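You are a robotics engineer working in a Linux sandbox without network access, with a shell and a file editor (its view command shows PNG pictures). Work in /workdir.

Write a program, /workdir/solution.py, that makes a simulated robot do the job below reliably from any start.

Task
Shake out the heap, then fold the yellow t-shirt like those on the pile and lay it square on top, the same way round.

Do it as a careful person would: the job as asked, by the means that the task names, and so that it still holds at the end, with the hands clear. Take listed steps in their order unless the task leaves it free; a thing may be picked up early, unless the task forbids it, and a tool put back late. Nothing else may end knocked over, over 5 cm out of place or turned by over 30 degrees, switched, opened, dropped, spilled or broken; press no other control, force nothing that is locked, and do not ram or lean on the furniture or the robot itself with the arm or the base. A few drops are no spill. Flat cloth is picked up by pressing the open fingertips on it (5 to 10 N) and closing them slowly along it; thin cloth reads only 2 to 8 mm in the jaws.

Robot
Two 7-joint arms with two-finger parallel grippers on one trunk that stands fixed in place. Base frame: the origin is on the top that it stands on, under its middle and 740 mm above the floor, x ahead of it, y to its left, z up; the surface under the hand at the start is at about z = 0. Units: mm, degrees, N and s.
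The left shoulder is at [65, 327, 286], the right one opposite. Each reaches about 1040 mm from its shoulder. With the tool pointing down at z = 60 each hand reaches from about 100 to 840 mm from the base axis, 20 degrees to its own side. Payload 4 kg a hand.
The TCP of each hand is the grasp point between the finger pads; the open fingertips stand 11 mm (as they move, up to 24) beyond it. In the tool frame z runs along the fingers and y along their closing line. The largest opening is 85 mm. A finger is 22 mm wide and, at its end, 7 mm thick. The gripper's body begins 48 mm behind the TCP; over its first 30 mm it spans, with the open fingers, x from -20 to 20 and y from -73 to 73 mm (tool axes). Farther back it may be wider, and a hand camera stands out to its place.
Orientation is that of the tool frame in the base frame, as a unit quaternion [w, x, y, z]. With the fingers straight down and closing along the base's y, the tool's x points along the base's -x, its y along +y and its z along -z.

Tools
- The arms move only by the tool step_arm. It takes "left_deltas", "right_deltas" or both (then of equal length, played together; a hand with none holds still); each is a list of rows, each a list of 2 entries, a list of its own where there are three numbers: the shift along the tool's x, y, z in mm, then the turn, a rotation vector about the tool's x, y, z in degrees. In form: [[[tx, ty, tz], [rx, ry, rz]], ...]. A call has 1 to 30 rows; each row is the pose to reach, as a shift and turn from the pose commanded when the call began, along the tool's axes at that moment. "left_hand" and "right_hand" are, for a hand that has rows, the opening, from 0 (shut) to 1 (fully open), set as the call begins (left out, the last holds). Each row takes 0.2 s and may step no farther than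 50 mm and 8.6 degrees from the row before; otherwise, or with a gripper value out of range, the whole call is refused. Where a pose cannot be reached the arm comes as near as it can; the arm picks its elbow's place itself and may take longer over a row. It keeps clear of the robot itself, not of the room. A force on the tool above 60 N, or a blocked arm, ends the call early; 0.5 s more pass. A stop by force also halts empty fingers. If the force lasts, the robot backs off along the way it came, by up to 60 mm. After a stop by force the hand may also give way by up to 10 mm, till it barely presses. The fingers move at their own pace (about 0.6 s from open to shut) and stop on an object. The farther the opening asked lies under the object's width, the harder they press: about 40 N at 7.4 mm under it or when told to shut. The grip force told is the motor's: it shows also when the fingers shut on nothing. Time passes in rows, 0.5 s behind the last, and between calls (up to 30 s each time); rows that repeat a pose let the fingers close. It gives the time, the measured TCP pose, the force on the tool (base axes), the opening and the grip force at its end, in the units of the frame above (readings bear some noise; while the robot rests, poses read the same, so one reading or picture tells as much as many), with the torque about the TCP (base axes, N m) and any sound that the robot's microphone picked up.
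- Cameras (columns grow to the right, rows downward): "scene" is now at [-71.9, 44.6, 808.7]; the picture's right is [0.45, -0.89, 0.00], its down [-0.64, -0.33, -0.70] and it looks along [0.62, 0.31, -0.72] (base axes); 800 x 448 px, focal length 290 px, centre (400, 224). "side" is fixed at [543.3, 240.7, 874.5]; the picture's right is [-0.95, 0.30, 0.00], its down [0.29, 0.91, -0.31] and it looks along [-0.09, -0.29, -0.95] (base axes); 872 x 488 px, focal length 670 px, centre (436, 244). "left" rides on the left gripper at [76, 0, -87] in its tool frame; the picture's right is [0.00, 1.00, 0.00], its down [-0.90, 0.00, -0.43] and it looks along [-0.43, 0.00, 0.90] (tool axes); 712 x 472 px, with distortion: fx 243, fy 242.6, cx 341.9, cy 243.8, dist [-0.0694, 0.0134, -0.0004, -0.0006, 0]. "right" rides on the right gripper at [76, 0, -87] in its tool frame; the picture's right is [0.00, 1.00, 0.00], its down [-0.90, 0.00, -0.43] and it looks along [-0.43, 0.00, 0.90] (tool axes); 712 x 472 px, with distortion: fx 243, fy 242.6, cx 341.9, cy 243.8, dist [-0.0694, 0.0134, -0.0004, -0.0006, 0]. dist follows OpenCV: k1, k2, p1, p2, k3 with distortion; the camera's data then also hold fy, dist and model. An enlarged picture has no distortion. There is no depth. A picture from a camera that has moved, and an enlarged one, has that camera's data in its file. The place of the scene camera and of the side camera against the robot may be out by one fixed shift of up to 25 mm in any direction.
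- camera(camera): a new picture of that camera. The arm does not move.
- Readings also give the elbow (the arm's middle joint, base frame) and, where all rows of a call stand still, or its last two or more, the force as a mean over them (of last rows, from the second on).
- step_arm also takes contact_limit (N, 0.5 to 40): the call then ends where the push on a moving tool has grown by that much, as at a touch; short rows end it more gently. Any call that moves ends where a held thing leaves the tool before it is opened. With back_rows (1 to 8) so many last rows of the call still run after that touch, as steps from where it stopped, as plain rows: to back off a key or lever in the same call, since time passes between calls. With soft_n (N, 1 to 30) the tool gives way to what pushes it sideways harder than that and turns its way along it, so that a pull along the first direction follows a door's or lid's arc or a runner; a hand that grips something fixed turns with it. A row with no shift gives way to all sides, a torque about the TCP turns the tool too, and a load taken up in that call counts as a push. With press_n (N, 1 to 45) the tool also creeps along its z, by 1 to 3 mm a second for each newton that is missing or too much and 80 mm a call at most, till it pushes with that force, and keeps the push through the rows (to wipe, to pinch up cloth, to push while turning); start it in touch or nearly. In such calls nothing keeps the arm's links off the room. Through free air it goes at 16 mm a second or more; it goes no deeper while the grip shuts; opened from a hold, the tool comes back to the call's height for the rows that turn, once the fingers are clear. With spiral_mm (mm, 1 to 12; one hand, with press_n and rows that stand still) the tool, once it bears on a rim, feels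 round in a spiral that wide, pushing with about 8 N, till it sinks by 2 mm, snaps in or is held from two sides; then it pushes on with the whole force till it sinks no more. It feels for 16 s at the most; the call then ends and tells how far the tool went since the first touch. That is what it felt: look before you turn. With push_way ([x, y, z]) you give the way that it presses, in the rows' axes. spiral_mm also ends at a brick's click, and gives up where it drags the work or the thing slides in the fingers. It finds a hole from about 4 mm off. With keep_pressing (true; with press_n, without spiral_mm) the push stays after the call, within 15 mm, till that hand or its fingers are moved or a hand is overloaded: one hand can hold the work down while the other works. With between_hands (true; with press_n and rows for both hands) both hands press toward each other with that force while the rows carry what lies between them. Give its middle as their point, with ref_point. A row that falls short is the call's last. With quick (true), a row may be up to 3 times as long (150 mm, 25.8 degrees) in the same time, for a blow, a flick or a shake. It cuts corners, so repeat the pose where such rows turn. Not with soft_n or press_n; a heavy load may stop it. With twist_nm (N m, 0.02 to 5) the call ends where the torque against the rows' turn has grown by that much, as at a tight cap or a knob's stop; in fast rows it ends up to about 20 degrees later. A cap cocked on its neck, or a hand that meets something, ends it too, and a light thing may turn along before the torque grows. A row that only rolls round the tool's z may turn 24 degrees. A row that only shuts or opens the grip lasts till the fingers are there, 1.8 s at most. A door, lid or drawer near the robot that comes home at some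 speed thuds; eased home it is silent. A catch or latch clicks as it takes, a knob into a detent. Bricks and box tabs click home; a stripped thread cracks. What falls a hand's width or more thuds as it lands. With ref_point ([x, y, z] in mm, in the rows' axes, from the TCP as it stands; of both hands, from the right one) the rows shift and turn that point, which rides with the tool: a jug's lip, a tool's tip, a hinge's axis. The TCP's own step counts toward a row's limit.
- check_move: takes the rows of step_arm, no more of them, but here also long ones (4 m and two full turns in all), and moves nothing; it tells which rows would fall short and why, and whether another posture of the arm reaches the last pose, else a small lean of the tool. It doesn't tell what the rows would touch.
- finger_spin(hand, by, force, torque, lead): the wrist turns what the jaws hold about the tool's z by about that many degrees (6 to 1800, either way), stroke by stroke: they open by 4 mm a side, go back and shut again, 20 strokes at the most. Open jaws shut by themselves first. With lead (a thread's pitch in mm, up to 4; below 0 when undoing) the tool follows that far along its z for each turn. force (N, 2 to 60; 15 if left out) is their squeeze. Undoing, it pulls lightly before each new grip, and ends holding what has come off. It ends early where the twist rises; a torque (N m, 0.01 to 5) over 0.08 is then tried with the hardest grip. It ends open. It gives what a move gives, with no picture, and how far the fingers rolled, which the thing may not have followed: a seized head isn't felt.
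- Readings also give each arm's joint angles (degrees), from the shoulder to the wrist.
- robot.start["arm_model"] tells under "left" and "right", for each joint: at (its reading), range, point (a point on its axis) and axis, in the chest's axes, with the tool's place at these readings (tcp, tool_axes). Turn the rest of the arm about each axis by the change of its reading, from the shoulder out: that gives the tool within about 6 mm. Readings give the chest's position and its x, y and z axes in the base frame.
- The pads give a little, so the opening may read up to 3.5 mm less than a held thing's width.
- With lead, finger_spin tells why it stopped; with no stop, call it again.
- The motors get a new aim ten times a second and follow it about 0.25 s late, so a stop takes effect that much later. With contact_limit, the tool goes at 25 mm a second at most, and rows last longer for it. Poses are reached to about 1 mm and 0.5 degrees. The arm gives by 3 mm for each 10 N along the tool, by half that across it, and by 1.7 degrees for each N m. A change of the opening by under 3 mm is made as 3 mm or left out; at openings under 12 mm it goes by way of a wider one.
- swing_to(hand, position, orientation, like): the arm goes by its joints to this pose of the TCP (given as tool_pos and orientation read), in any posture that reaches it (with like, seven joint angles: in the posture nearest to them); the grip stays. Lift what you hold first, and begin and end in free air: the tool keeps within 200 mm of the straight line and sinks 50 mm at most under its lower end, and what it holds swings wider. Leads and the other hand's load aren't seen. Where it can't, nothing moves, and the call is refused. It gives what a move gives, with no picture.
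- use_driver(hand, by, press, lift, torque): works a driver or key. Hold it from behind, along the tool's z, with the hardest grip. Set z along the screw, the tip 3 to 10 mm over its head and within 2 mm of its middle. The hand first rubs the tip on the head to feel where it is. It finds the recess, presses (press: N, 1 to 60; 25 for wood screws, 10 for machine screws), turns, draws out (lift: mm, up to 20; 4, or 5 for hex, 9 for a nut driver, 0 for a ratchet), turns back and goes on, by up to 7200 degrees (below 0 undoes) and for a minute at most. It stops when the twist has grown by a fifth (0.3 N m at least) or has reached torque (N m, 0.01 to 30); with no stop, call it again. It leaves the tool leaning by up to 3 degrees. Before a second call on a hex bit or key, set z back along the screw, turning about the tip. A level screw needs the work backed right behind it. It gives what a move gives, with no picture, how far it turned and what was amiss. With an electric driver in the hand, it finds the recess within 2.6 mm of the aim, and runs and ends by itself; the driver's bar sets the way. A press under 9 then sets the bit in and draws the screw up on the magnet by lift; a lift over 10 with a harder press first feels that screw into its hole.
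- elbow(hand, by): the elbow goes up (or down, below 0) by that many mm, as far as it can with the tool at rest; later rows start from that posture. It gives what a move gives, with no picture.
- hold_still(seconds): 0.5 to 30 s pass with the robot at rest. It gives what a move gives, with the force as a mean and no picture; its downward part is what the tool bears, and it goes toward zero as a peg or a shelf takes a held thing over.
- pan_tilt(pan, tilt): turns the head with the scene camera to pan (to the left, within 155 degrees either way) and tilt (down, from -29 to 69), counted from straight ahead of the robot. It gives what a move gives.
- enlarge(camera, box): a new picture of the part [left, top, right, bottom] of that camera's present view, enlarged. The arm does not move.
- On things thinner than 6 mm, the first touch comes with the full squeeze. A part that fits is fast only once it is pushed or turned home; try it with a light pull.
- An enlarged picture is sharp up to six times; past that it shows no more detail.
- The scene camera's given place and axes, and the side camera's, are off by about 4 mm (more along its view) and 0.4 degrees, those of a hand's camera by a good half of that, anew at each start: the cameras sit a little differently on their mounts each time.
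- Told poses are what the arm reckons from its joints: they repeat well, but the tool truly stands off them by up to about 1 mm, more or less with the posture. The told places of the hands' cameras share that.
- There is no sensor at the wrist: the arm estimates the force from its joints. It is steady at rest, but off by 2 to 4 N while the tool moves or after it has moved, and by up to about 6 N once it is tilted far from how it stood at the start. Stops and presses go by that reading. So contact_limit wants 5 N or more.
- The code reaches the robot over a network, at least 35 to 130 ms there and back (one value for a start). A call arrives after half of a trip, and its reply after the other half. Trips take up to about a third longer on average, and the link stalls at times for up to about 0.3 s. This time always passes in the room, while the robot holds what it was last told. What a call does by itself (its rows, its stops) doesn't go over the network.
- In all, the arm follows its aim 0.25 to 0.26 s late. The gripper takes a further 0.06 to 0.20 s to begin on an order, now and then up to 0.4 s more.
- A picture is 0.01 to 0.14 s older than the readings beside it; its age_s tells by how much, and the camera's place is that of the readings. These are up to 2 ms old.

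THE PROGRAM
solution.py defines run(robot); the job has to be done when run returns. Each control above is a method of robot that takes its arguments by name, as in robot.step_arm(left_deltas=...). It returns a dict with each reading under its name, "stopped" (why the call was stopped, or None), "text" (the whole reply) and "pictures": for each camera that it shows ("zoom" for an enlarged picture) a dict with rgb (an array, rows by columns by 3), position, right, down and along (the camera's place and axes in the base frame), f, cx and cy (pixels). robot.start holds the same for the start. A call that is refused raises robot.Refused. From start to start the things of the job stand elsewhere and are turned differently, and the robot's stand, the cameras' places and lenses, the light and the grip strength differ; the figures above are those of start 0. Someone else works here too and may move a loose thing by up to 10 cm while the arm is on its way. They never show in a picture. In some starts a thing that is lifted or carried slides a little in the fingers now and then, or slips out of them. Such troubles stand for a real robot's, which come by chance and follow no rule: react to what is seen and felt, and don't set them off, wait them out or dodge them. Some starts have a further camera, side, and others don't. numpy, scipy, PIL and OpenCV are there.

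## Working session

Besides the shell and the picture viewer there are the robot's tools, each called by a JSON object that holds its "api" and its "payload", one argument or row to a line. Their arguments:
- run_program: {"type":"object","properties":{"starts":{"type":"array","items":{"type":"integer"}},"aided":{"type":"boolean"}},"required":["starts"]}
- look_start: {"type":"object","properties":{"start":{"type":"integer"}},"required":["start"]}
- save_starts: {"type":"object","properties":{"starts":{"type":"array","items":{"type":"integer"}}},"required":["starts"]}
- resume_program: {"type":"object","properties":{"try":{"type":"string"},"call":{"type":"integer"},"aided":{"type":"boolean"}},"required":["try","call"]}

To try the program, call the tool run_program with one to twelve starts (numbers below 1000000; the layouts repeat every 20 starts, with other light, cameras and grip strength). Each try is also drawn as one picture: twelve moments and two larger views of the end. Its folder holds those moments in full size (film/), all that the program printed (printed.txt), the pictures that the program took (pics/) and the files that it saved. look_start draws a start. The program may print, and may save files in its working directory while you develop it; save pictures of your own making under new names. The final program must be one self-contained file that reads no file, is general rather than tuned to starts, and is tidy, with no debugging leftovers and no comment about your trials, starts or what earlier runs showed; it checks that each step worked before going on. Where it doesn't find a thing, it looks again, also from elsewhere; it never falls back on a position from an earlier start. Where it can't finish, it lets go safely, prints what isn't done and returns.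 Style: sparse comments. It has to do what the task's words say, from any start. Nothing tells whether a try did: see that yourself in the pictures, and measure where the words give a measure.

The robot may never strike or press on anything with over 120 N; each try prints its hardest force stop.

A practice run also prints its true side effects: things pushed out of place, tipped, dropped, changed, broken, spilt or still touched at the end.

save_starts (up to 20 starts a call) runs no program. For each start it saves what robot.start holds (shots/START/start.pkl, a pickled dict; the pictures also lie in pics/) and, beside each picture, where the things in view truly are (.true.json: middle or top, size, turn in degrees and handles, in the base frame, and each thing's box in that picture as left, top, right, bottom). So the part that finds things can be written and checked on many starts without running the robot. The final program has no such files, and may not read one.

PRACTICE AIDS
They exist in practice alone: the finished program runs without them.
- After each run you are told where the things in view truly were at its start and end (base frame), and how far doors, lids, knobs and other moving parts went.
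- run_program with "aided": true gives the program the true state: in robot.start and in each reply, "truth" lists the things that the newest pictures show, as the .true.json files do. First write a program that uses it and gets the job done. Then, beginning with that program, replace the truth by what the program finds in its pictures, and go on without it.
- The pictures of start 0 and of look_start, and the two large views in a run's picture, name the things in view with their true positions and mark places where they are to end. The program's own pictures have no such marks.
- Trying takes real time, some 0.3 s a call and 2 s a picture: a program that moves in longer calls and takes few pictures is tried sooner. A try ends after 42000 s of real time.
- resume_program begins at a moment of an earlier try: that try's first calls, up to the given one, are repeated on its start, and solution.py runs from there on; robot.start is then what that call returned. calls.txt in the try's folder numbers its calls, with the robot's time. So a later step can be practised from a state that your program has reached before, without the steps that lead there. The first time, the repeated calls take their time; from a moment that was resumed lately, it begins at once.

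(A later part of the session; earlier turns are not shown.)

View /workdir/v/f.png

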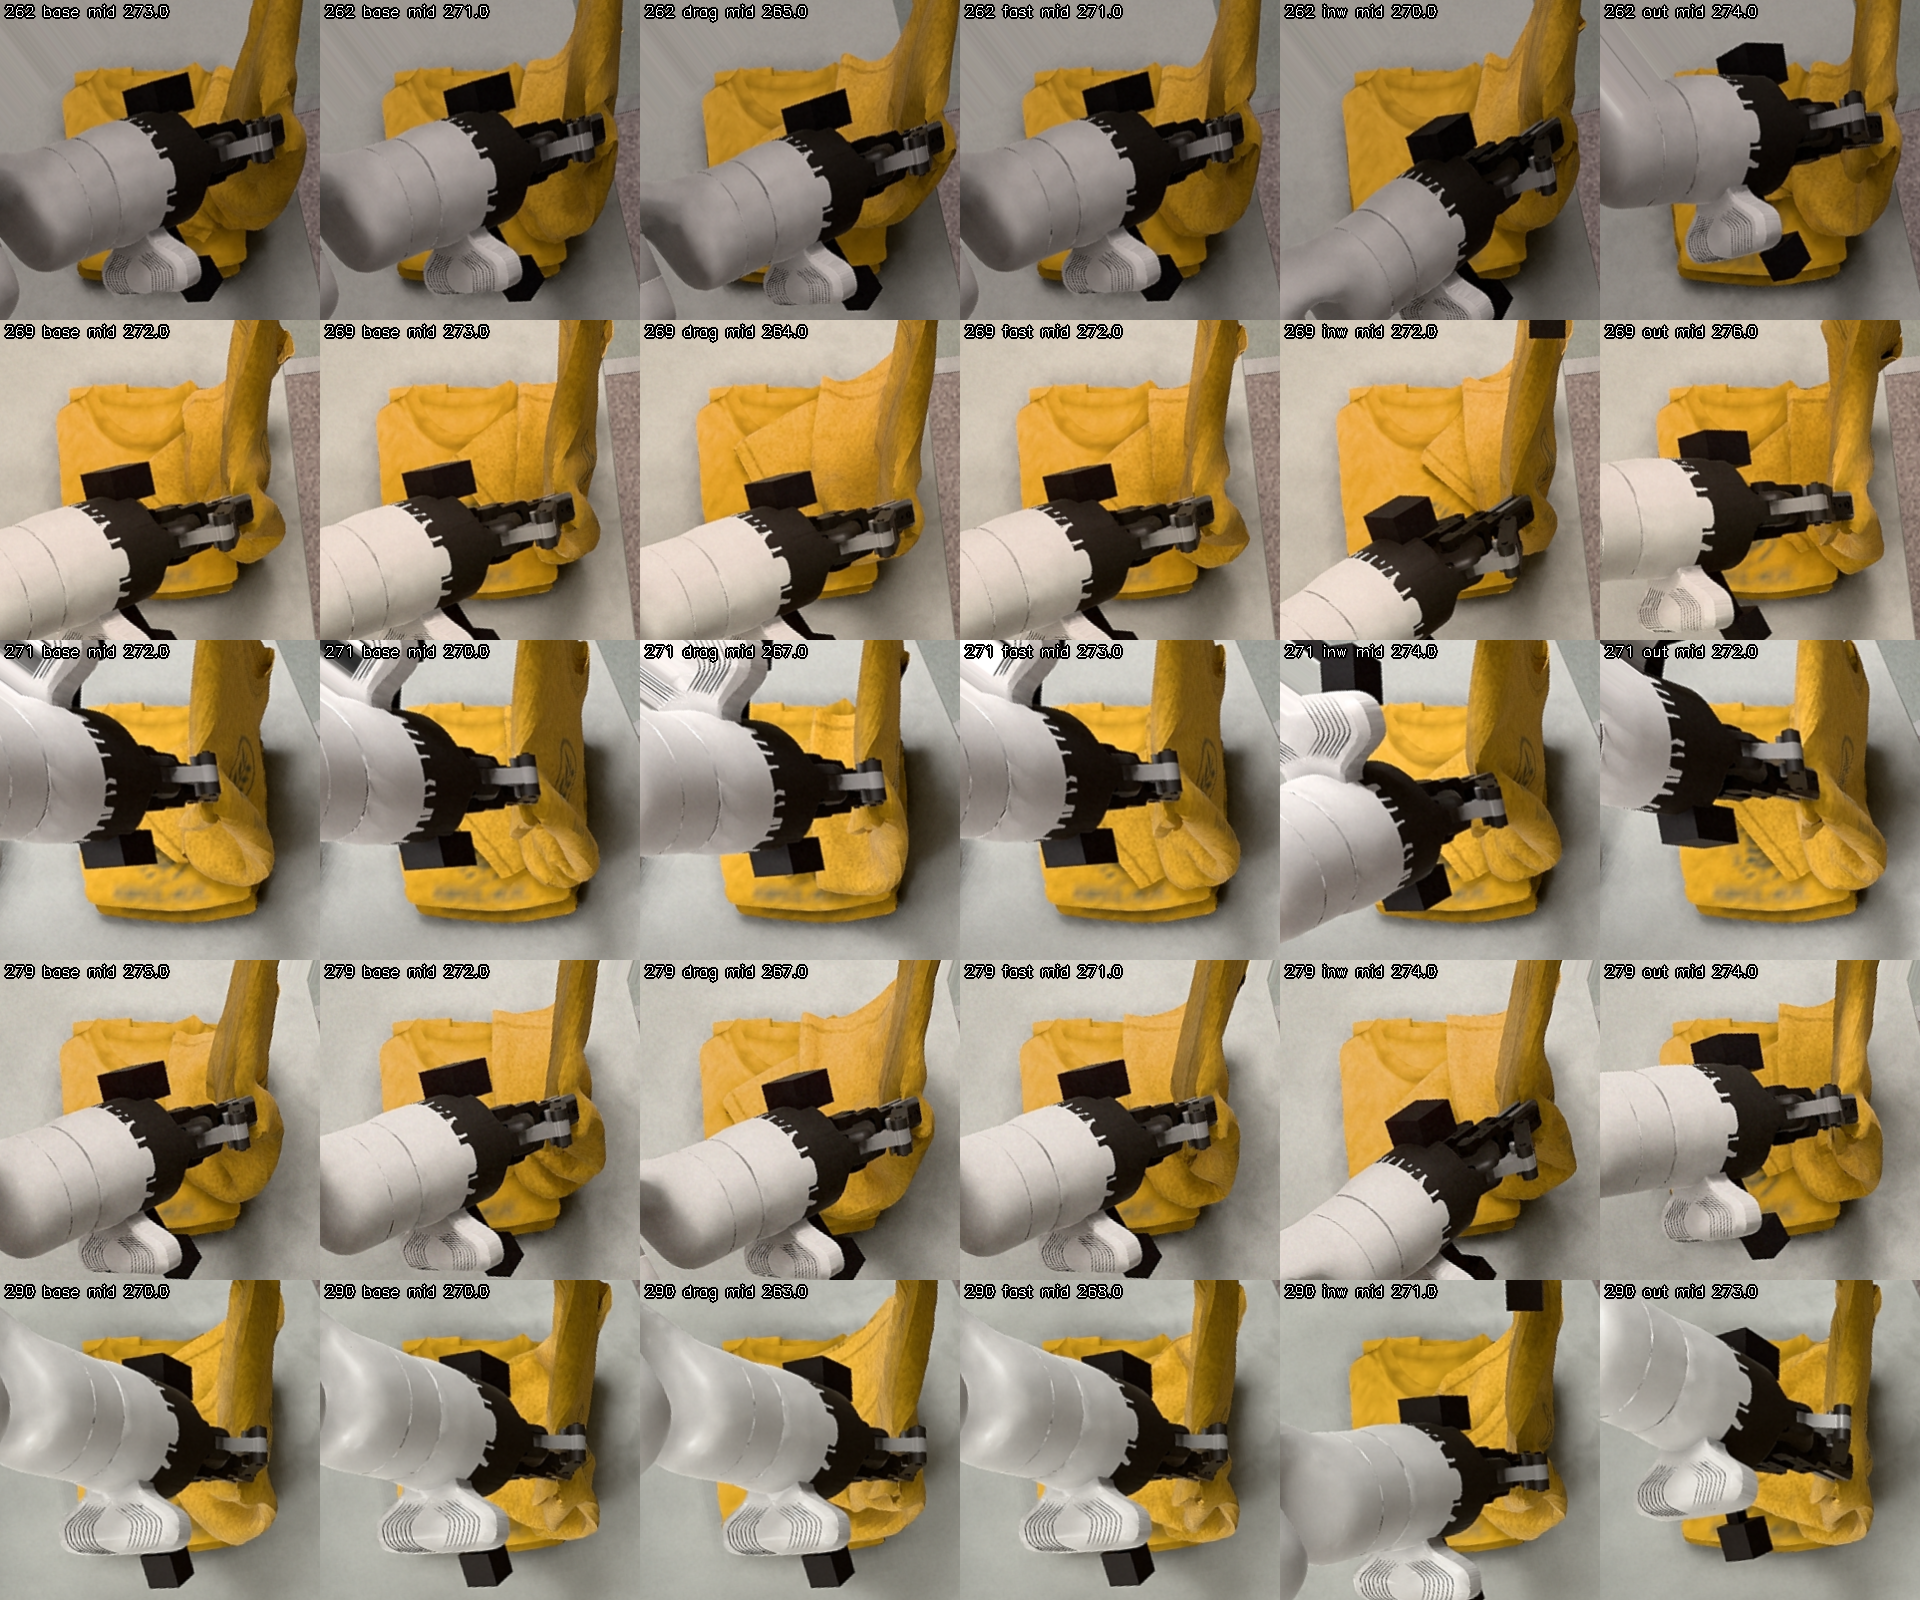

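```bash
cd /workdir; wc -l src/*.py; cat build.sh; cat src/head.py; cat src/job.py
```

```text
    38 src/devlog.py
    13 src/e2.py
    96 src/e3.py
    21 src/e4.py
    30 src/expbase.py
    39 src/head.py
   653 src/job.py
    83 src/lib0.py
   231 src/motion.py
   191 src/room.py
   269 src/shirt.py
   150 src/vision.py
    33 src/xh.py
    33 src/xh2.py
    42 src/xk.py
    43 src/xq.py
    98 src/xt.py
  2063 total
#!/bin/sh
# dev build by default; "final" strips the #DEV lines
cd /workdir/src
if [ "$1" = final ]; then cat head.py vision.py motion.py room.py shirt.py job.py | grep -v '#DEV' > ../solution.py
else cat head.py devlog.py vision.py motion.py room.py shirt.py job.py > ../solution.py; fi
import collections
import itertools

import cv2
import numpy as np
from scipy import ndimage as ndi, optimize, stats
from scipy.spatial.transform import Rotation as Rot

UP = np.array([0.0, 0.0, 1.0])


def vec(*parts):
    return np.hstack(parts).astype(float)


def norm(v):
    return np.linalg.norm(v, axis=-1)


def unit(v):
    return np.asarray(v, float) / (norm(v) + 1e-9)


def way(degrees):
    return np.array([np.cos(np.radians(degrees)), np.sin(np.radians(degrees))])


def bearing(v):
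    return np.degrees(np.arctan2(v[1], v[0]))


def across(v):
    return np.array([-v[1], v[0]])


def wrap(degrees, span=360.0):
    return (degrees + span / 2) % span - span / 2


# ---------------------------------------------------------------- the job

ALONG_CREASE = 194.0, 20.0  # where the collar end's hand and the other one hold the halved shirt
# The hands' way over the pile that doubles both sides under: toward the held side, and above the pile's top.
TUCK = (92, 396), (11, 335), (-113, 212), (-37, 128), (55, 36), (88, 20)
PARTS = [vec(x, y) for x in np.linspace(-BODY, BODY, 6) for y in np.linspace(0, 440, 7)] + [vec(-260, 350), vec(260, 350)]
WEIGHT = [point for point in Grid((0, MIDDLE), 300, 55).xy.reshape(-1, 2) if FLAT.outside(point) < 0]
RIM = np.vstack([np.linspace(a, b, int(norm(b - a) / 40) + 1, endpoint=False) for a, b in zip(OUTLINE, np.roll(OUTLINE, 1, 0))])
DRAG, SLIDE = 520.0, 30.0
PATIENCE = 800.0  # seconds
PATIENCE = 420.0  #DEV


class Stuck(Exception):
    pass


def middle(poses):
    return (poses[LEFT][:2] + poses[RIGHT][:2]) / 2


def apart(poses):
    return poses[LEFT][:2] - poses[RIGHT][:2]


def abreast(poses, centre, z, span, turn=0.0):
    """Both hands on a level line, turned with it from these poses; when close together, their wrists lean apart."""
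    line, splay = way(bearing(apart(poses)) + turn), np.clip((290 - span) / 10, 0, 10)
    return {h: pose(centre + s * line * span / 2, z, poses[h][3] + turn, -s * line * splay) for h, s in zip(HANDS, (1, -1))}


class Folder:
    def __init__(self, robot):
        self.arms = Arms(robot)
        self.room, self.plans = None, {}
        self.gripping, self.corner = set(), dict.fromkeys(HANDS)  # the corner that each hand is taken to hold, if any
        self.over_pile, self.held_on = False, False

    # ---- looking

    def survey(self):
        arms = self.arms
        for hand in HANDS:
            arms.swing(hand, arms.plain(hand, arms.shoulder[hand][:2] + (330, 0), 420))
        arms.now = arms.robot.pan_tilt(pan=0, tilt=55)
        pics = [arms.picture('scene')]
        for x, y in ((330, 300), (640, 200), (400, 520), (450, 130)):
            arms.move({LEFT: arms.viewpoint(LEFT, vec(x, y), 450), RIGHT: arms.viewpoint(RIGHT, vec(x, -y), 450)}, step=100)
            pics += [arms.picture(hand) for hand in HANDS]
            if len(pics) >= 5:
                self.room = Room(find_table(pics), arms)
                pile = find_pile(pics, self.room.inside)
                if pile is not None:
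                    self.room.top = pile.height + 15
                    self.note_pile(pile)
                    return pics
        raise Stuck('the pile was not found')

    def feel_pile(self):
        """Takes the pile's height from a light touch."""
        arms, pile = self.arms, self.room.pile
        hand = self.nearest_hand(pile.frame.origin)
        spot = arms.plain(hand, pile.frame.origin, pile.height + 35)
        self.go({hand: at_height(spot, 250), OTHER[hand]: self.rest(OTHER[hand])}, {hand: spot}, step=70, grip={hand: 0})
        if not arms.move({hand: arms.at(hand, z=8)}, contact_limit=6):
            self.room.top = arms.tip(hand)[2]
        log('felt', arms.tip(hand), arms.force(hand))  #DEV
        self.go({hand: arms.at(hand, z=250)}, step=100)

    def note_pile(self, pile):
        self.room.put_pile(pile)
        self.plans = {}
        log('pile', pile.frame.origin, round(bearing(pile.frame.y)), pile.size, pile.height, 'table', self.room.offsets, bearing(self.room.normals[0]))  #DEV

    def view(self, centre, aside=130):
        """Pictures from above this place, by the hands that are free."""
        arms, pics = self.arms, []
        if self.gripping:
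            (holder,) = self.gripping
            hand = OTHER[holder]
            centre = centre + 50 * unit(centre - arms.pose[holder][:2])
            stops = [{hand: arms.viewpoint(hand, centre + k * way(arms.heading(hand, centre)), beside=arms.pose[holder])} for k in (-110, 70)]
        else:
            stops = [{h: arms.viewpoint(h, centre + (0, aside * s)) for h, s in zip(HANDS, (1, -1))}]
        for stop in stops:
            self.go(stop, step=100, grip={h: 85 for h in stop})
            pics += [arms.picture(hand) for hand in stop]
        self.watch_pile(pics)
        return pics

    def look(self, centre, z=3):
        sight = Sight(self.view(centre), self.room, centre, z)
        dump(sight)  #DEV
        if len(sight.points) < 500:
            raise Lost('the shirt is not where it was laid')
        return sight

    def watch_pile(self, pics):
        """Finds the pile anew if bare table shows where it stood."""
        pile = self.room.pile
        grid = Grid(pile.frame.origin, 170, 4)
        top = pile.distance(grid.xy) < -12
        views = [look_down(pic, grid, pile.height) for pic in pics]
        bare = [(top & seen & ~solid(yellow(rgb), 1)).sum() / top.sum() for rgb, seen in views if seen[top].mean() > .6]
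        if bare and min(bare) > .06 and not self.gripping:
            self.measure_pile()

    def view_pile(self):
        """Pictures from above the pile's two sides."""
        arms, frame = self.arms, self.room.pile.frame
        near = self.nearest_hand(frame.origin)
        pics = []
        self.go({OTHER[near]: self.rest(OTHER[near])}, step=100)
        for aside in (-110, 110):
            self.go({near: arms.viewpoint(near, frame(aside, 0), 340)}, step=100, grip={near: 85})
            pics.append(arms.picture(near))
        return pics

    def measure_pile(self):
        old = self.room.pile
        pile = find_pile(self.view_pile(), self.room.inside, old)
        log('pile now', *([pile.frame.origin, round(bearing(pile.frame.y), 1), pile.size, pile.height] if pile else []))  #DEV
        if pile is not None and np.abs(pile.size - old.size).max() < 16:
            if norm(pile.frame.origin - old.frame.origin) > 20:
                self.note_pile(pile)
            self.room.pile = pile

    # ---- gripping

    def nearest_hand(self, xy):
        return min(HANDS, key=lambda h: self.room.cost(('low', h), xy) + norm(xy - self.room.bases[h]) / 100)

    def rest(self, hand):
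        return self.arms.plain(hand, self.room.rest(hand), 330)

    def go(self, *ways, **options):
        """A move that keeps above the pile and clear of the other arm, and makes sure that the cloth is still held."""
        arms, fine, at = self.arms, [], dict(self.arms.pose)
        for goal in ways:
            path = [{h: at[h] + (p - at[h]) * k for h, p in goal.items()} for k in np.linspace(0, 1, 13)[1:]]
            low = [w for w in path if any(p[2] < self.room.floor(p[:2]) for p in w.values())]
            fine += [{h: at_height(p, max(p[2], self.room.floor(p[:2]))) for h, p in w.items()} for w in low[::2] + [goal]]
            at.update(goal)
        if arms.least_gap({}, *fine) < min(2, arms.gap({}) - 3):
            log('   gap', arms.least_gap({}, *fine), arms.pose, fine[-1], [f.name for f in traceback.extract_stack()[-4:-1]])  #DEV
            raise Lost('the arms would meet')
        arrived = arms.move(*fine, **options)
        held = {h for h in self.gripping if arms.width(h) > 1}
        if held != self.gripping:
            self.gripping = held
            raise Lost('the cloth slipped out')
        if not arrived and 'contact_limit' not in options:
            raise Lost('a hand did not get there')

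    def wrist(self, hand, yaws, xy, turn=0.0, later=None):
        """Of these yaws, the one that leaves the wrist most room here and, turned, at a later place; and its largest twist."""
        now = self.arms.heading(hand, xy)
        then = now if later is None else self.arms.heading(hand, later)
        yaws = [now + wrap(yaw - now) + k for yaw in yaws for k in (0, -360, 360)]
        twist, yaw = min((max(abs(y - now) + 10, abs(y + turn - then)), y) for y in yaws)
        return np.clip(yaw, now - WRIST_PLAY, now + WRIST_PLAY), twist

    def stance(self, hand, xy, yaws, turn=0.0, later=None, lean=(0, 0)):
        """The pose for a pinch with both fingertips level."""
        heading, (yaw, _) = self.arms.heading(hand, xy), self.wrist(hand, yaws, xy, turn, later)
        for share in np.linspace(0, 1, 7):
            facing = yaw + share * wrap(heading - yaw, 180)
            p = pose(xy, 0, facing, way(facing) * (way(facing) @ lean))
            reaching = self.arms.reaching_lean(hand, p, along=facing, limit=14 + 36 * share)
            if reaching is not None:
                return pose(xy, 0, facing, reaching)
        return pose(xy, 0, heading)

    def pinch(self, spots, inward, thickness=3.0, opening=OPENING):
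        """Presses the open fingertips on the cloth and shuts them; a hand that misses tries farther inward."""
        arms = self.arms
        for hand in spots:
            self.corner[hand] = None
            arms.settle(hand, 70)
        for _ in range(3):
            self.go({h: at_height(p, max(85 + thickness, .5 * arms.pose[h][2])) for h, p in spots.items()},
                    step=100, grip={h: opening for h in spots})
            for hand in spots:
                arms.settle(hand, 45)
            if min(self.room.pile.distance(p[:2]) for p in spots.values()) < 50:
                self.go({h: arms.at(h, z=max(self.room.top + 18, thickness + 20)) for h in spots})
                self.go({h: arms.at(h, z=thickness + 1) for h in spots}, contact_limit=10)
            else:
                self.go({h: arms.at(h, z=thickness + 14) for h in spots}, {h: arms.at(h, z=thickness + 1) for h in spots})
            for _ in range(4):
                arms.move(*[{h: arms.at(h, z=arms.tip(h)[2]) for h in spots}] * 2, press_n=7)
                if all(arms.tip(h)[2] < 6 or arms.force(h)[2] > 3 for h in spots):
                    break
            arms.move(*[{h: arms.at(h, z=arms.tip(h)[2]) for h in spots}] * 3, press_n=7, grip={h: 0 for h in spots})
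            arms.move({h: arms.at(h, z=arms.tip(h)[2] + 6) for h in spots})
            self.gripping |= {h for h in spots if arms.width(h) > 1}
            spots = {h: pose(p[:2] + inward[h] * 8, 0, p[3], p[4:]) for h, p in spots.items() if h not in self.gripping}
            if not spots:
                return
            self.go({h: arms.at(h, z=arms.pose[h][2] + 50) for h in spots})
        raise Lost('the cloth could not be pinched')

    def release(self, hands=HANDS, slide=0, opening=36, rise=3):
        """Opens the jaws; a slide then unrolls the edge that they held."""
        arms = self.arms
        self.gripping -= set(hands)
        arms.move(grip={h: opening for h in hands})
        slid = {h: arms.at(h, arms.pose[h][:2] + slide, arms.pose[h][2] + rise) for h in hands}
        away = unit(apart(arms.pose)) * np.clip(280 - self.span(), 0, 120)
        ends = [{h: p + pose(away * (share - (h == RIGHT)), 90, 0) for h, p in slid.items()} for share in (.5, 0, 1)]
        self.go(slid, min(ends, key=lambda end: sum(self.room.cost(('high', h), p[:2]) for h, p in end.items()) // 3))

    def drop(self, hand):
        self.gripping.remove(hand)
        self.arms.move(grip={hand: 85})

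    def span(self):
        return norm(apart(self.arms.pose))

    def pair(self, centre, z, span, turn=0.0):
        return abreast(self.arms.pose, centre, z, span, turn)

    def carry(self, centre, z, span, line):
        """Lifts what both hands hold, and takes it to this place and line."""
        start, first = middle(self.arms.pose), max(self.span(), 260)
        turn = wrap(bearing(line) - 90) - wrap(bearing(apart(self.arms.pose)) - 90)
        shares = zip((0, .2, .4, .6, .8, 1), (.35, .65, .85, 1, 1, 1))
        self.go(*[self.pair(start + (centre - start) * k, z * up, first + (span - first) * k, turn * k) for k, up in shares], step=70)
        for hand in HANDS:
            self.arms.raise_elbow(hand)

    # ---- from a heap to an open shirt

    def take_heap(self, xy):
        """Looks again from nearer, and takes the top of the heap."""
        arms, hand = self.arms, min(HANDS, key=lambda h: self.room.cost(('low', h), xy) + 3 * (h == LEFT))
        self.go({hand: arms.viewpoint(hand, xy, 330), OTHER[hand]: self.rest(OTHER[hand])}, step=100)
        pics = [arms.picture(hand)]
        self.watch_pile(pics)
        sight = Sight(pics, self.room, xy, 35, 300)
        if len(sight.points) < 1000:
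            raise Lost('the heap is not where it was')
        xy = sight.points.mean(0)
        self.go({hand: arms.plain(hand, xy, 170), OTHER[hand]: self.rest(OTHER[hand])}, step=100)
        for z in (62, 30):
            self.go({hand: arms.plain(hand, xy, z)}, grip={hand: 60})
            arms.move(grip={hand: 0})
            arms.move({hand: arms.at(hand, z=z + 40)})
            if arms.width(hand) > 1:
                self.gripping.add(hand)
                return
            arms.move(grip={hand: 60})
        raise Lost('the heap could not be taken')

    def take_corner(self, corners):
        """Pinches one of these corners with one hand, if either can."""
        options = [(self.room.cost(('pinch', h), c.place) + c.flaw + 6 * (c.point[1] > MIDDLE), h, c) for c in corners for h in HANDS]
        cost, hand, corner = min(options, key=lambda option: option[0], default=(np.inf, None, None))
        if cost < 24:
            self.go({OTHER[hand]: self.rest(OTHER[hand])}, step=100)
            self.pinch({hand: self.stance(hand, corner.place, bearing(corner.inward) + vec(0, 180))}, {hand: corner.inward}, 4, 42)
            self.corner[hand] = corner.point

    def take_middle(self, sight, centre, crease=vec(1, 0)):
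        """Pinches the cloth near this place with one hand, with the jaws across the crease."""
        depth = ndi.distance_transform_edt(sight.cloth)[sight.cloth] * sight.grid.res
        centre = centre + crease * self.room.chance.uniform(-35, 35)
< truncated lines 331-461 >
...      options = []
        for yaws in itertools.product((line, line + 180), repeat=len(holds)):
            choice = [(h, hold.place, [yaw], turn, later) for (h, (hold, later)), yaw in zip(holds.items(), yaws)]
            spots = {h: self.stance(h, *rest) for h, *rest in choice}
            twists = vec(*[self.wrist(h, yaw, xy, *rest)[1] for h, xy, yaw, *rest in choice])
            options.append((twists.sum() / 100 + short(-twists, -WRIST_PLAY).sum() / 4 + short(self.arms.gap(spots), 35), spots))
        spots = min(options, key=lambda option: option[0])[1]
        flat = all(hold.flat for hold, _ in holds.values())
        self.pinch(spots, {h: hold.inward for h, (hold, _) in holds.items()}, *((3, OPENING) if flat else (5, 44)))

    def best_pair(self, shirt, face_up):
        """The two holds by which the shirt is best laid again, the frame for that, and whether it will lie face up."""
        pairs, options = [], []
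        for left, right in itertools.permutations(self.holds(shirt), 2):
            hung = hanging(left.point, right.point)
            free = all(hung.local(w)[0] > 0 and single(hung, w, 30) for w in WAIST)
            if left.hand != RIGHT and right.hand != LEFT and norm(left.point - right.point) > 295 and free:
                cost = sum(self.room.cost(('pinch', h), hold.place) for h, hold in zip(HANDS, (left, right)) if hold.hand is None)
                cost += self.room.crowding(vec(left.place, 0), vec(right.place, 0)) + left.flaw + right.flaw + 15 * min(np.abs(hung.y))
                cost += 5 * (hung.origin[1] < 100)
                pairs.append((cost, left, right, hung))
        for cost, left, right, hung in sorted(pairs, key=lambda pair: pair[0])[:4]:
            far = max(HEM, ARM, key=lambda p: hung.local(p * [0, 1])[0])
            for up, (a, b), flaw in ((True, WAIST, 0), (False, (far, far * [-1, 1]), 22)):
                if cost + flaw < min([option[0] for option in options] + [45]):
                    sense = hung.sense * shirt.frame.sense * (1 if up == face_up else -1)
                    more, lay = self.plan(left.point, right.point, [sense], [(a, b), (b, a)])
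                    options.append((cost + flaw + more, left, right, lay, up))
        options.sort(key=lambda option: option[0])
        log('   pairs', *[f'{o[0]:.1f}{o[1].point}{o[2].point}{o[4]:d}' for o in options[:5]])  #DEV
        at_best, _ = self.plan(ARM, ARM * [-1, 1], (1, -1), [WAIST, WAIST[::-1]])
        return options[0][1:] if options and options[0][0] < at_best + 40 else None

    # ---- folding

    def collar_hand(self):
        return LEFT if self.room.pile.frame.y[1] > 0 else RIGHT

    def crease(self, frame, side, x, shift=0.0):
        """Both hands' places on a line along the frame's y, x to this side of its middle."""
        top = self.collar_hand()
        return {h: frame(0, y + shift) + across(frame.y) * side * x for h, y in zip((top, OTHER[top]), ALONG_CREASE)}

    def tuck_cost(self, side):
        frame = self.room.pile.frame
        high, low = (self.crease(frame, side, x, -MIDDLE / 2) for x in (TUCK[2][0], TUCK[-1][0] + 20))
        return sum(.2 * self.room.cost(('high', h), high[h]) + self.room.cost(('high', h), low[h]) * .3 for h in HANDS) + 3 * (across(frame.y)[0] * side > 0)

    def halve(self, shirt):
        """Takes the shirt up by its waist and lays it with the collar half on top; None if that cannot be done yet."""
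        frame, waist = shirt.frame, shirt.waist()
        if waist is None:
            return None
        left, right = sorted(waist, key=lambda hold: -hold.place[1])
        level = Frame(vec(0, MIDDLE), vec(frame.sense, 0), vec(0, 1))
        plans = []
        for side in (1, -1):
            spots, sense = self.crease(level, side * frame.sense, SIDE_CREASE), hanging(left.point, right.point).sense * frame.sense
            cost, lay = self.plan(left.point, right.point, [sense], [(spots[LEFT], spots[RIGHT])])
            plans.append((cost + self.tuck_cost(side), lay))
        lay = min(plans, key=lambda plan: plan[0])[1]
        log('   halve', round(self.reach_cost(left.place, right.place), 1), *[round(c, 1) for c, _ in plans])  #DEV
        if lay is None or self.reach_cost(left.place, right.place) > 20:
            return None
        self.let_go(shirt.lay)
        self.take_pair(left, right, lay)
        self.spread(lay, MIDDLE + 3, norm(left.point - right.point), shake=25)
        return lay

    def tuck_plan(self, frame, length, side, facings, splay, along):
        """The cost of stacking by this side, the poses for the pinch, the way to above the pile, and the way down."""
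        arms, pile = self.arms, self.room.pile
        turn, starts = wrap(bearing(pile.frame.y) - bearing(frame.y)), self.crease(frame, side, SIDE_CREASE)
        path = [(self.crease(pile.frame, side, x, 5 - length / 2), self.room.top + z) for x, z in TUCK]
        cost, spots, tuck = self.reach_cost(starts[LEFT], starts[RIGHT]) + self.tuck_cost(side) + splay / 8, {}, [{} for _ in path]
        for hand, facing, sign in zip(HANDS, facings, (-1, 1)):
            yaw = bearing(frame.y) + facing
            spots[hand] = self.stance(hand, starts[hand], [yaw], turn, path[-1][0][hand], sign * 5 * unit(apart(starts)))
            cost += (wrap(spots[hand][3] - yaw) / 10) ** 2
            for poses, (at, z) in zip(tuck, path):
                p = pose(at[hand], z, spots[hand][3] + turn, sign * splay * unit(apart(at)))
                poses[hand] = arms.reachable(hand, arms.reachable(hand, p, along, 45))
                cost += ((poses[hand][3] - p[3]) / 14) ** 2 + norm(poses[hand][4:]) / 100
                # Cloth hangs to the side that the fingers lean to.
                poses[hand][:2] -= pile.frame.x * (pile.frame.x @ poses[hand][4:]) * min(z / 600, .35)
            slid = tuck[-1][hand] + pose(across(pile.frame.y) * side * SLIDE, 0, 0)
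            cost += .5 * short(min(arms.from_mast(hand, p) for p in (tuck[2][hand], slid)), 25)
        start, span = middle(spots) - across(frame.y) * side * 50, norm(apart(spots))
        carry = [abreast(spots, start, 250, span)]
        carry += [abreast(spots, start + (middle(tuck[0]) - start) * k, path[0][1] + 5, span, turn * k) for k in np.linspace(0, 1, 6)[:-1]]
        return cost, side, spots, carry + tuck[:1], tuck

    def stack(self, frame, length):
        """Takes both layers at one side's crease, and doubles both sides under as it lays the shirt on the pile."""
        arms, pile, top = self.arms, self.room.pile, self.collar_hand()
        choices = itertools.product((1, -1), itertools.product((0, 180), repeat=2), (8, 18), (None, bearing(pile.frame.x)))
        best = 60, None
        for cost, side, spots, carry, tuck in sorted((self.tuck_plan(frame, length, *choice) for choice in choices), key=lambda plan: plan[0]):
            if cost < best[0]:
                gap = arms.least_gap(spots, *carry, *tuck)
                best = min(best, (cost + short(gap, 30) + 60 * (gap < 4), side, spots, carry, tuck), key=lambda plan: plan[0])
        if best[1] is None:
            return False
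        cost, side, spots, carry, tuck = best
        log('   stack', round(cost, 1), 'side', side, 'gap', round(arms.least_gap(spots, *carry, *tuck)), 'mast', [round(arms.from_mast(h, t[h])) for t in (tuck[2], tuck[-1]) for h in HANDS], *spots.values(), '|', *tuck[2].values(), '|', *tuck[-1].values())  #DEV
        self.pinch(spots, {top: -frame.y, OTHER[top]: frame.y}, thickness=6)
        self.go(*carry, step=70)
        self.over_pile = True
        for hand in HANDS:
            arms.raise_elbow(hand)
        self.go(*tuck[:1] * 3, *tuck[1:3], step=28)
        self.go(*tuck[3:], step=32)
        self.release(slide=across(pile.frame.y) * side * SLIDE, opening=28, rise=1)
        self.pat()
        return True

    def pat(self):
        """Presses down the two corners at which the creases cross."""
        arms, frame = self.arms, self.room.pile.frame
        hand = self.nearest_hand(frame(0, -80))
        self.go({OTHER[hand]: self.rest(OTHER[hand])}, step=100)
        for x in (-82, 82):
            spots = [at_height(self.stance(hand, frame(x, -85), bearing(frame.x) + turns), self.room.top + 14) for turns in (vec(0, 180), vec(90, 270))]
            spot = max(spots, key=lambda p: min(arms.from_mast(hand, p), 25))
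            self.go({hand: at_height(spot, self.room.top + 80)}, step=70, grip={hand: 30})
            self.go({hand: spot}, {hand: spot}, step=25)
            self.go({hand: at_height(spot, self.room.top + 80)})

    def stacked(self):
        """Whether the pile is now higher by one shirt, square, and hardly larger."""
        pile, pics = self.room.pile, self.view_pile()
        stack = find_pile(pics, self.room.inside, Pile(*pile.frame.origin, bearing(pile.frame.y), *pile.size, pile.height + 18))
        if stack is None:
            log('stack none')  #DEV
            return False
        turn, offset = wrap(bearing(stack.frame.y) - bearing(pile.frame.y)), pile.frame.local(stack.frame.origin)
        log('stack', offset, round(turn, 1), stack.size, stack.height, 'mark', stack.frame.local(stack.mark), 'out', round(stack.sticking_out))  #DEV
        return (stack.height > self.room.top + 4 and abs(turn) < 10 and (stack.size < pile.size + 31).all() and np.abs(offset).max() < 22
                and abs(stack.frame.local(stack.mark)[0]) < 28 and stack.sticking_out < 18)

    # ---- the whole job

    def shake_out(self):
        """From a hold by one hand, goes from end to end until the hands have a sleeve and the hem, and lays the shirt out by them."""
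        self.over_pile = False
        while len(self.gripping) == 1:
            (hand,) = self.gripping
            self.take_tail(hold_on=self.corner[hand] is not None)
            if self.corner[hand] is SHOULDER and len(self.gripping) == 2:
                self.drop(hand)
        shirt = self.spread_by_ends(max(HANDS, key=lambda h: self.corner[h][1]))
        return shirt, shirt.face_up()

    def take_anew(self, shirt):
        """Gets one hand on a sure corner, or else on the shirt's middle; a hold is not kept twice running."""
        holds = self.holds(shirt)
        held = [hold for hold in holds if hold.hand and hold.flaw < 3 and shirt.fit > .9]
        self.held_on = bool(held) and not self.held_on
        if self.held_on:
            self.corner[held[0].hand] = held[0].point
            return
        self.let_go(shirt.lay)
        self.take_corner([hold for hold in holds if not hold.hand and (hold.point[1] < 50 or hold.flat and hold.point[1] > MIDDLE)])
        if not self.gripping:
            centre = shirt.flap(vec(0, MIDDLE))(0, MIDDLE) if shirt.fit > .85 else shirt.sight.points.mean(0)
            self.take_middle(shirt.sight, centre, shirt.lay.y)

    def advance(self, shirt, face_up):
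        """One more step from the way the shirt lies; gives the way it lies then, or None once it is on the pile."""
        log('shirt fit', round(shirt.fit, 2), *shirt.grips, 'up', face_up, *[f'{h.point}{h.hand or ("" if h.flat else "e")}' for h in self.holds(shirt)])  #DEV
        lay = self.halve(shirt) if face_up else None
        if lay is not None:
            self.measure_pile()
            halved = Halved(self.look(lay(100, 0), 6), lay)
            if halved.neat() and self.stack(halved.frame, halved.length):
                return None
            self.vary()
            shirt = Shirt(halved.sight, lay, norm(WAIST[0] - WAIST[1]), tuple(WAIST))
            face_up = shirt.face_up()
        choice = self.best_pair(shirt, face_up)
        if choice is None:
            self.vary()
            self.take_anew(shirt)
            return self.shake_out()
        left, right, lay, up = choice
        if not (left.hand or right.hand):
            self.let_go(shirt.lay)
        depth = hanging(left.point, right.point).local(OUTLINE)[:, 0].max()
        self.take_pair(left, right, lay)
        self.corner = {h: hold.point if hold.flaw < 3 else None for h, hold in zip(HANDS, (left, right))}
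        span = self.spread(lay, depth, self.span() if left.flat and right.flat else None)
        shirt = Shirt(self.look(lay(depth / 2, 0)), lay, span, (left.point, right.point))
        return shirt, shirt.face_up(up)

    def vary(self):
        """Lets chance into the plans, so that what has failed is not repeated in just the same way."""
        self.room.whim, self.plans = min(self.room.whim + 2, 8), {}

    def recover(self):
        """Brings the arms back to their usual posture, with at most one of them holding the shirt."""
        arms = self.arms
        self.vary()
        self.gripping = {h for h in self.gripping if arms.width(h) > 1}
        if len(self.gripping) == 2:
            hand = max(HANDS, key=arms.swivel)
            self.gripping.remove(hand)
            arms.move(grip={hand: 45})
        away = unit(apart(arms.pose)) * np.clip((300 - self.span()) / 2, 0, 70)
        arms.move({h: p + pose(away if h == LEFT else -away, max(280 - p[2], 0), 0) for h, p in arms.pose.items()}, step=70)
        for hand in sorted(HANDS, key=lambda h: -arms.least_gap({}, {h: self.rest(h)})):
            if hand not in self.gripping or arms.swivel(hand) > 45:
                arms.move({hand: self.rest(hand)}, step=70)
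            arms.settle(hand, 45)

    def work(self):
        heap = Sight(self.survey()[1:], self.room, (450, 0), 35, 700).points
        felt, state = False, None
        while True:
            try:
                if self.over_pile and not self.gripping and self.stacked():
                    return
                if self.arms.now['time'] > PATIENCE:
                    raise Stuck('the shirt is not folded and stacked')
                if not felt:
                    felt = True
                    self.feel_pile()
                if len(heap) > 1000:
                    heap, centre = [], heap.mean(0)
                    self.take_heap(centre)
                if not (state or self.gripping):
                    self.take_anywhere()
                state = self.advance(*state) if state else self.shake_out()
            except (Lost, self.arms.robot.Refused) as trouble:
                log('LOST', trouble)  #DEV
                state = None
                self.recover()

    def withdraw(self):
        """Puts down whatever is still held, and takes the hands clear one after the other."""
        arms, held = self.arms, list(self.gripping)
        self.gripping = set()
        if held:
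            arms.move({h: arms.at(h, z=min(arms.pose[h][2], 120)) for h in held}, contact_limit=15)
            arms.move(grip={h: 60 for h in held})
        for hand in HANDS:
            arms.move({hand: arms.at(hand, z=max(arms.pose[hand][2], 250))}, {hand: self.rest(hand)}, step=100)


def run(robot):
    robot = Logged(robot)  #DEV
    folder = Folder(robot)
    try:
        folder.work()
    except Stuck as trouble:
        print('Not done:', trouble)
    folder.withdraw()
```

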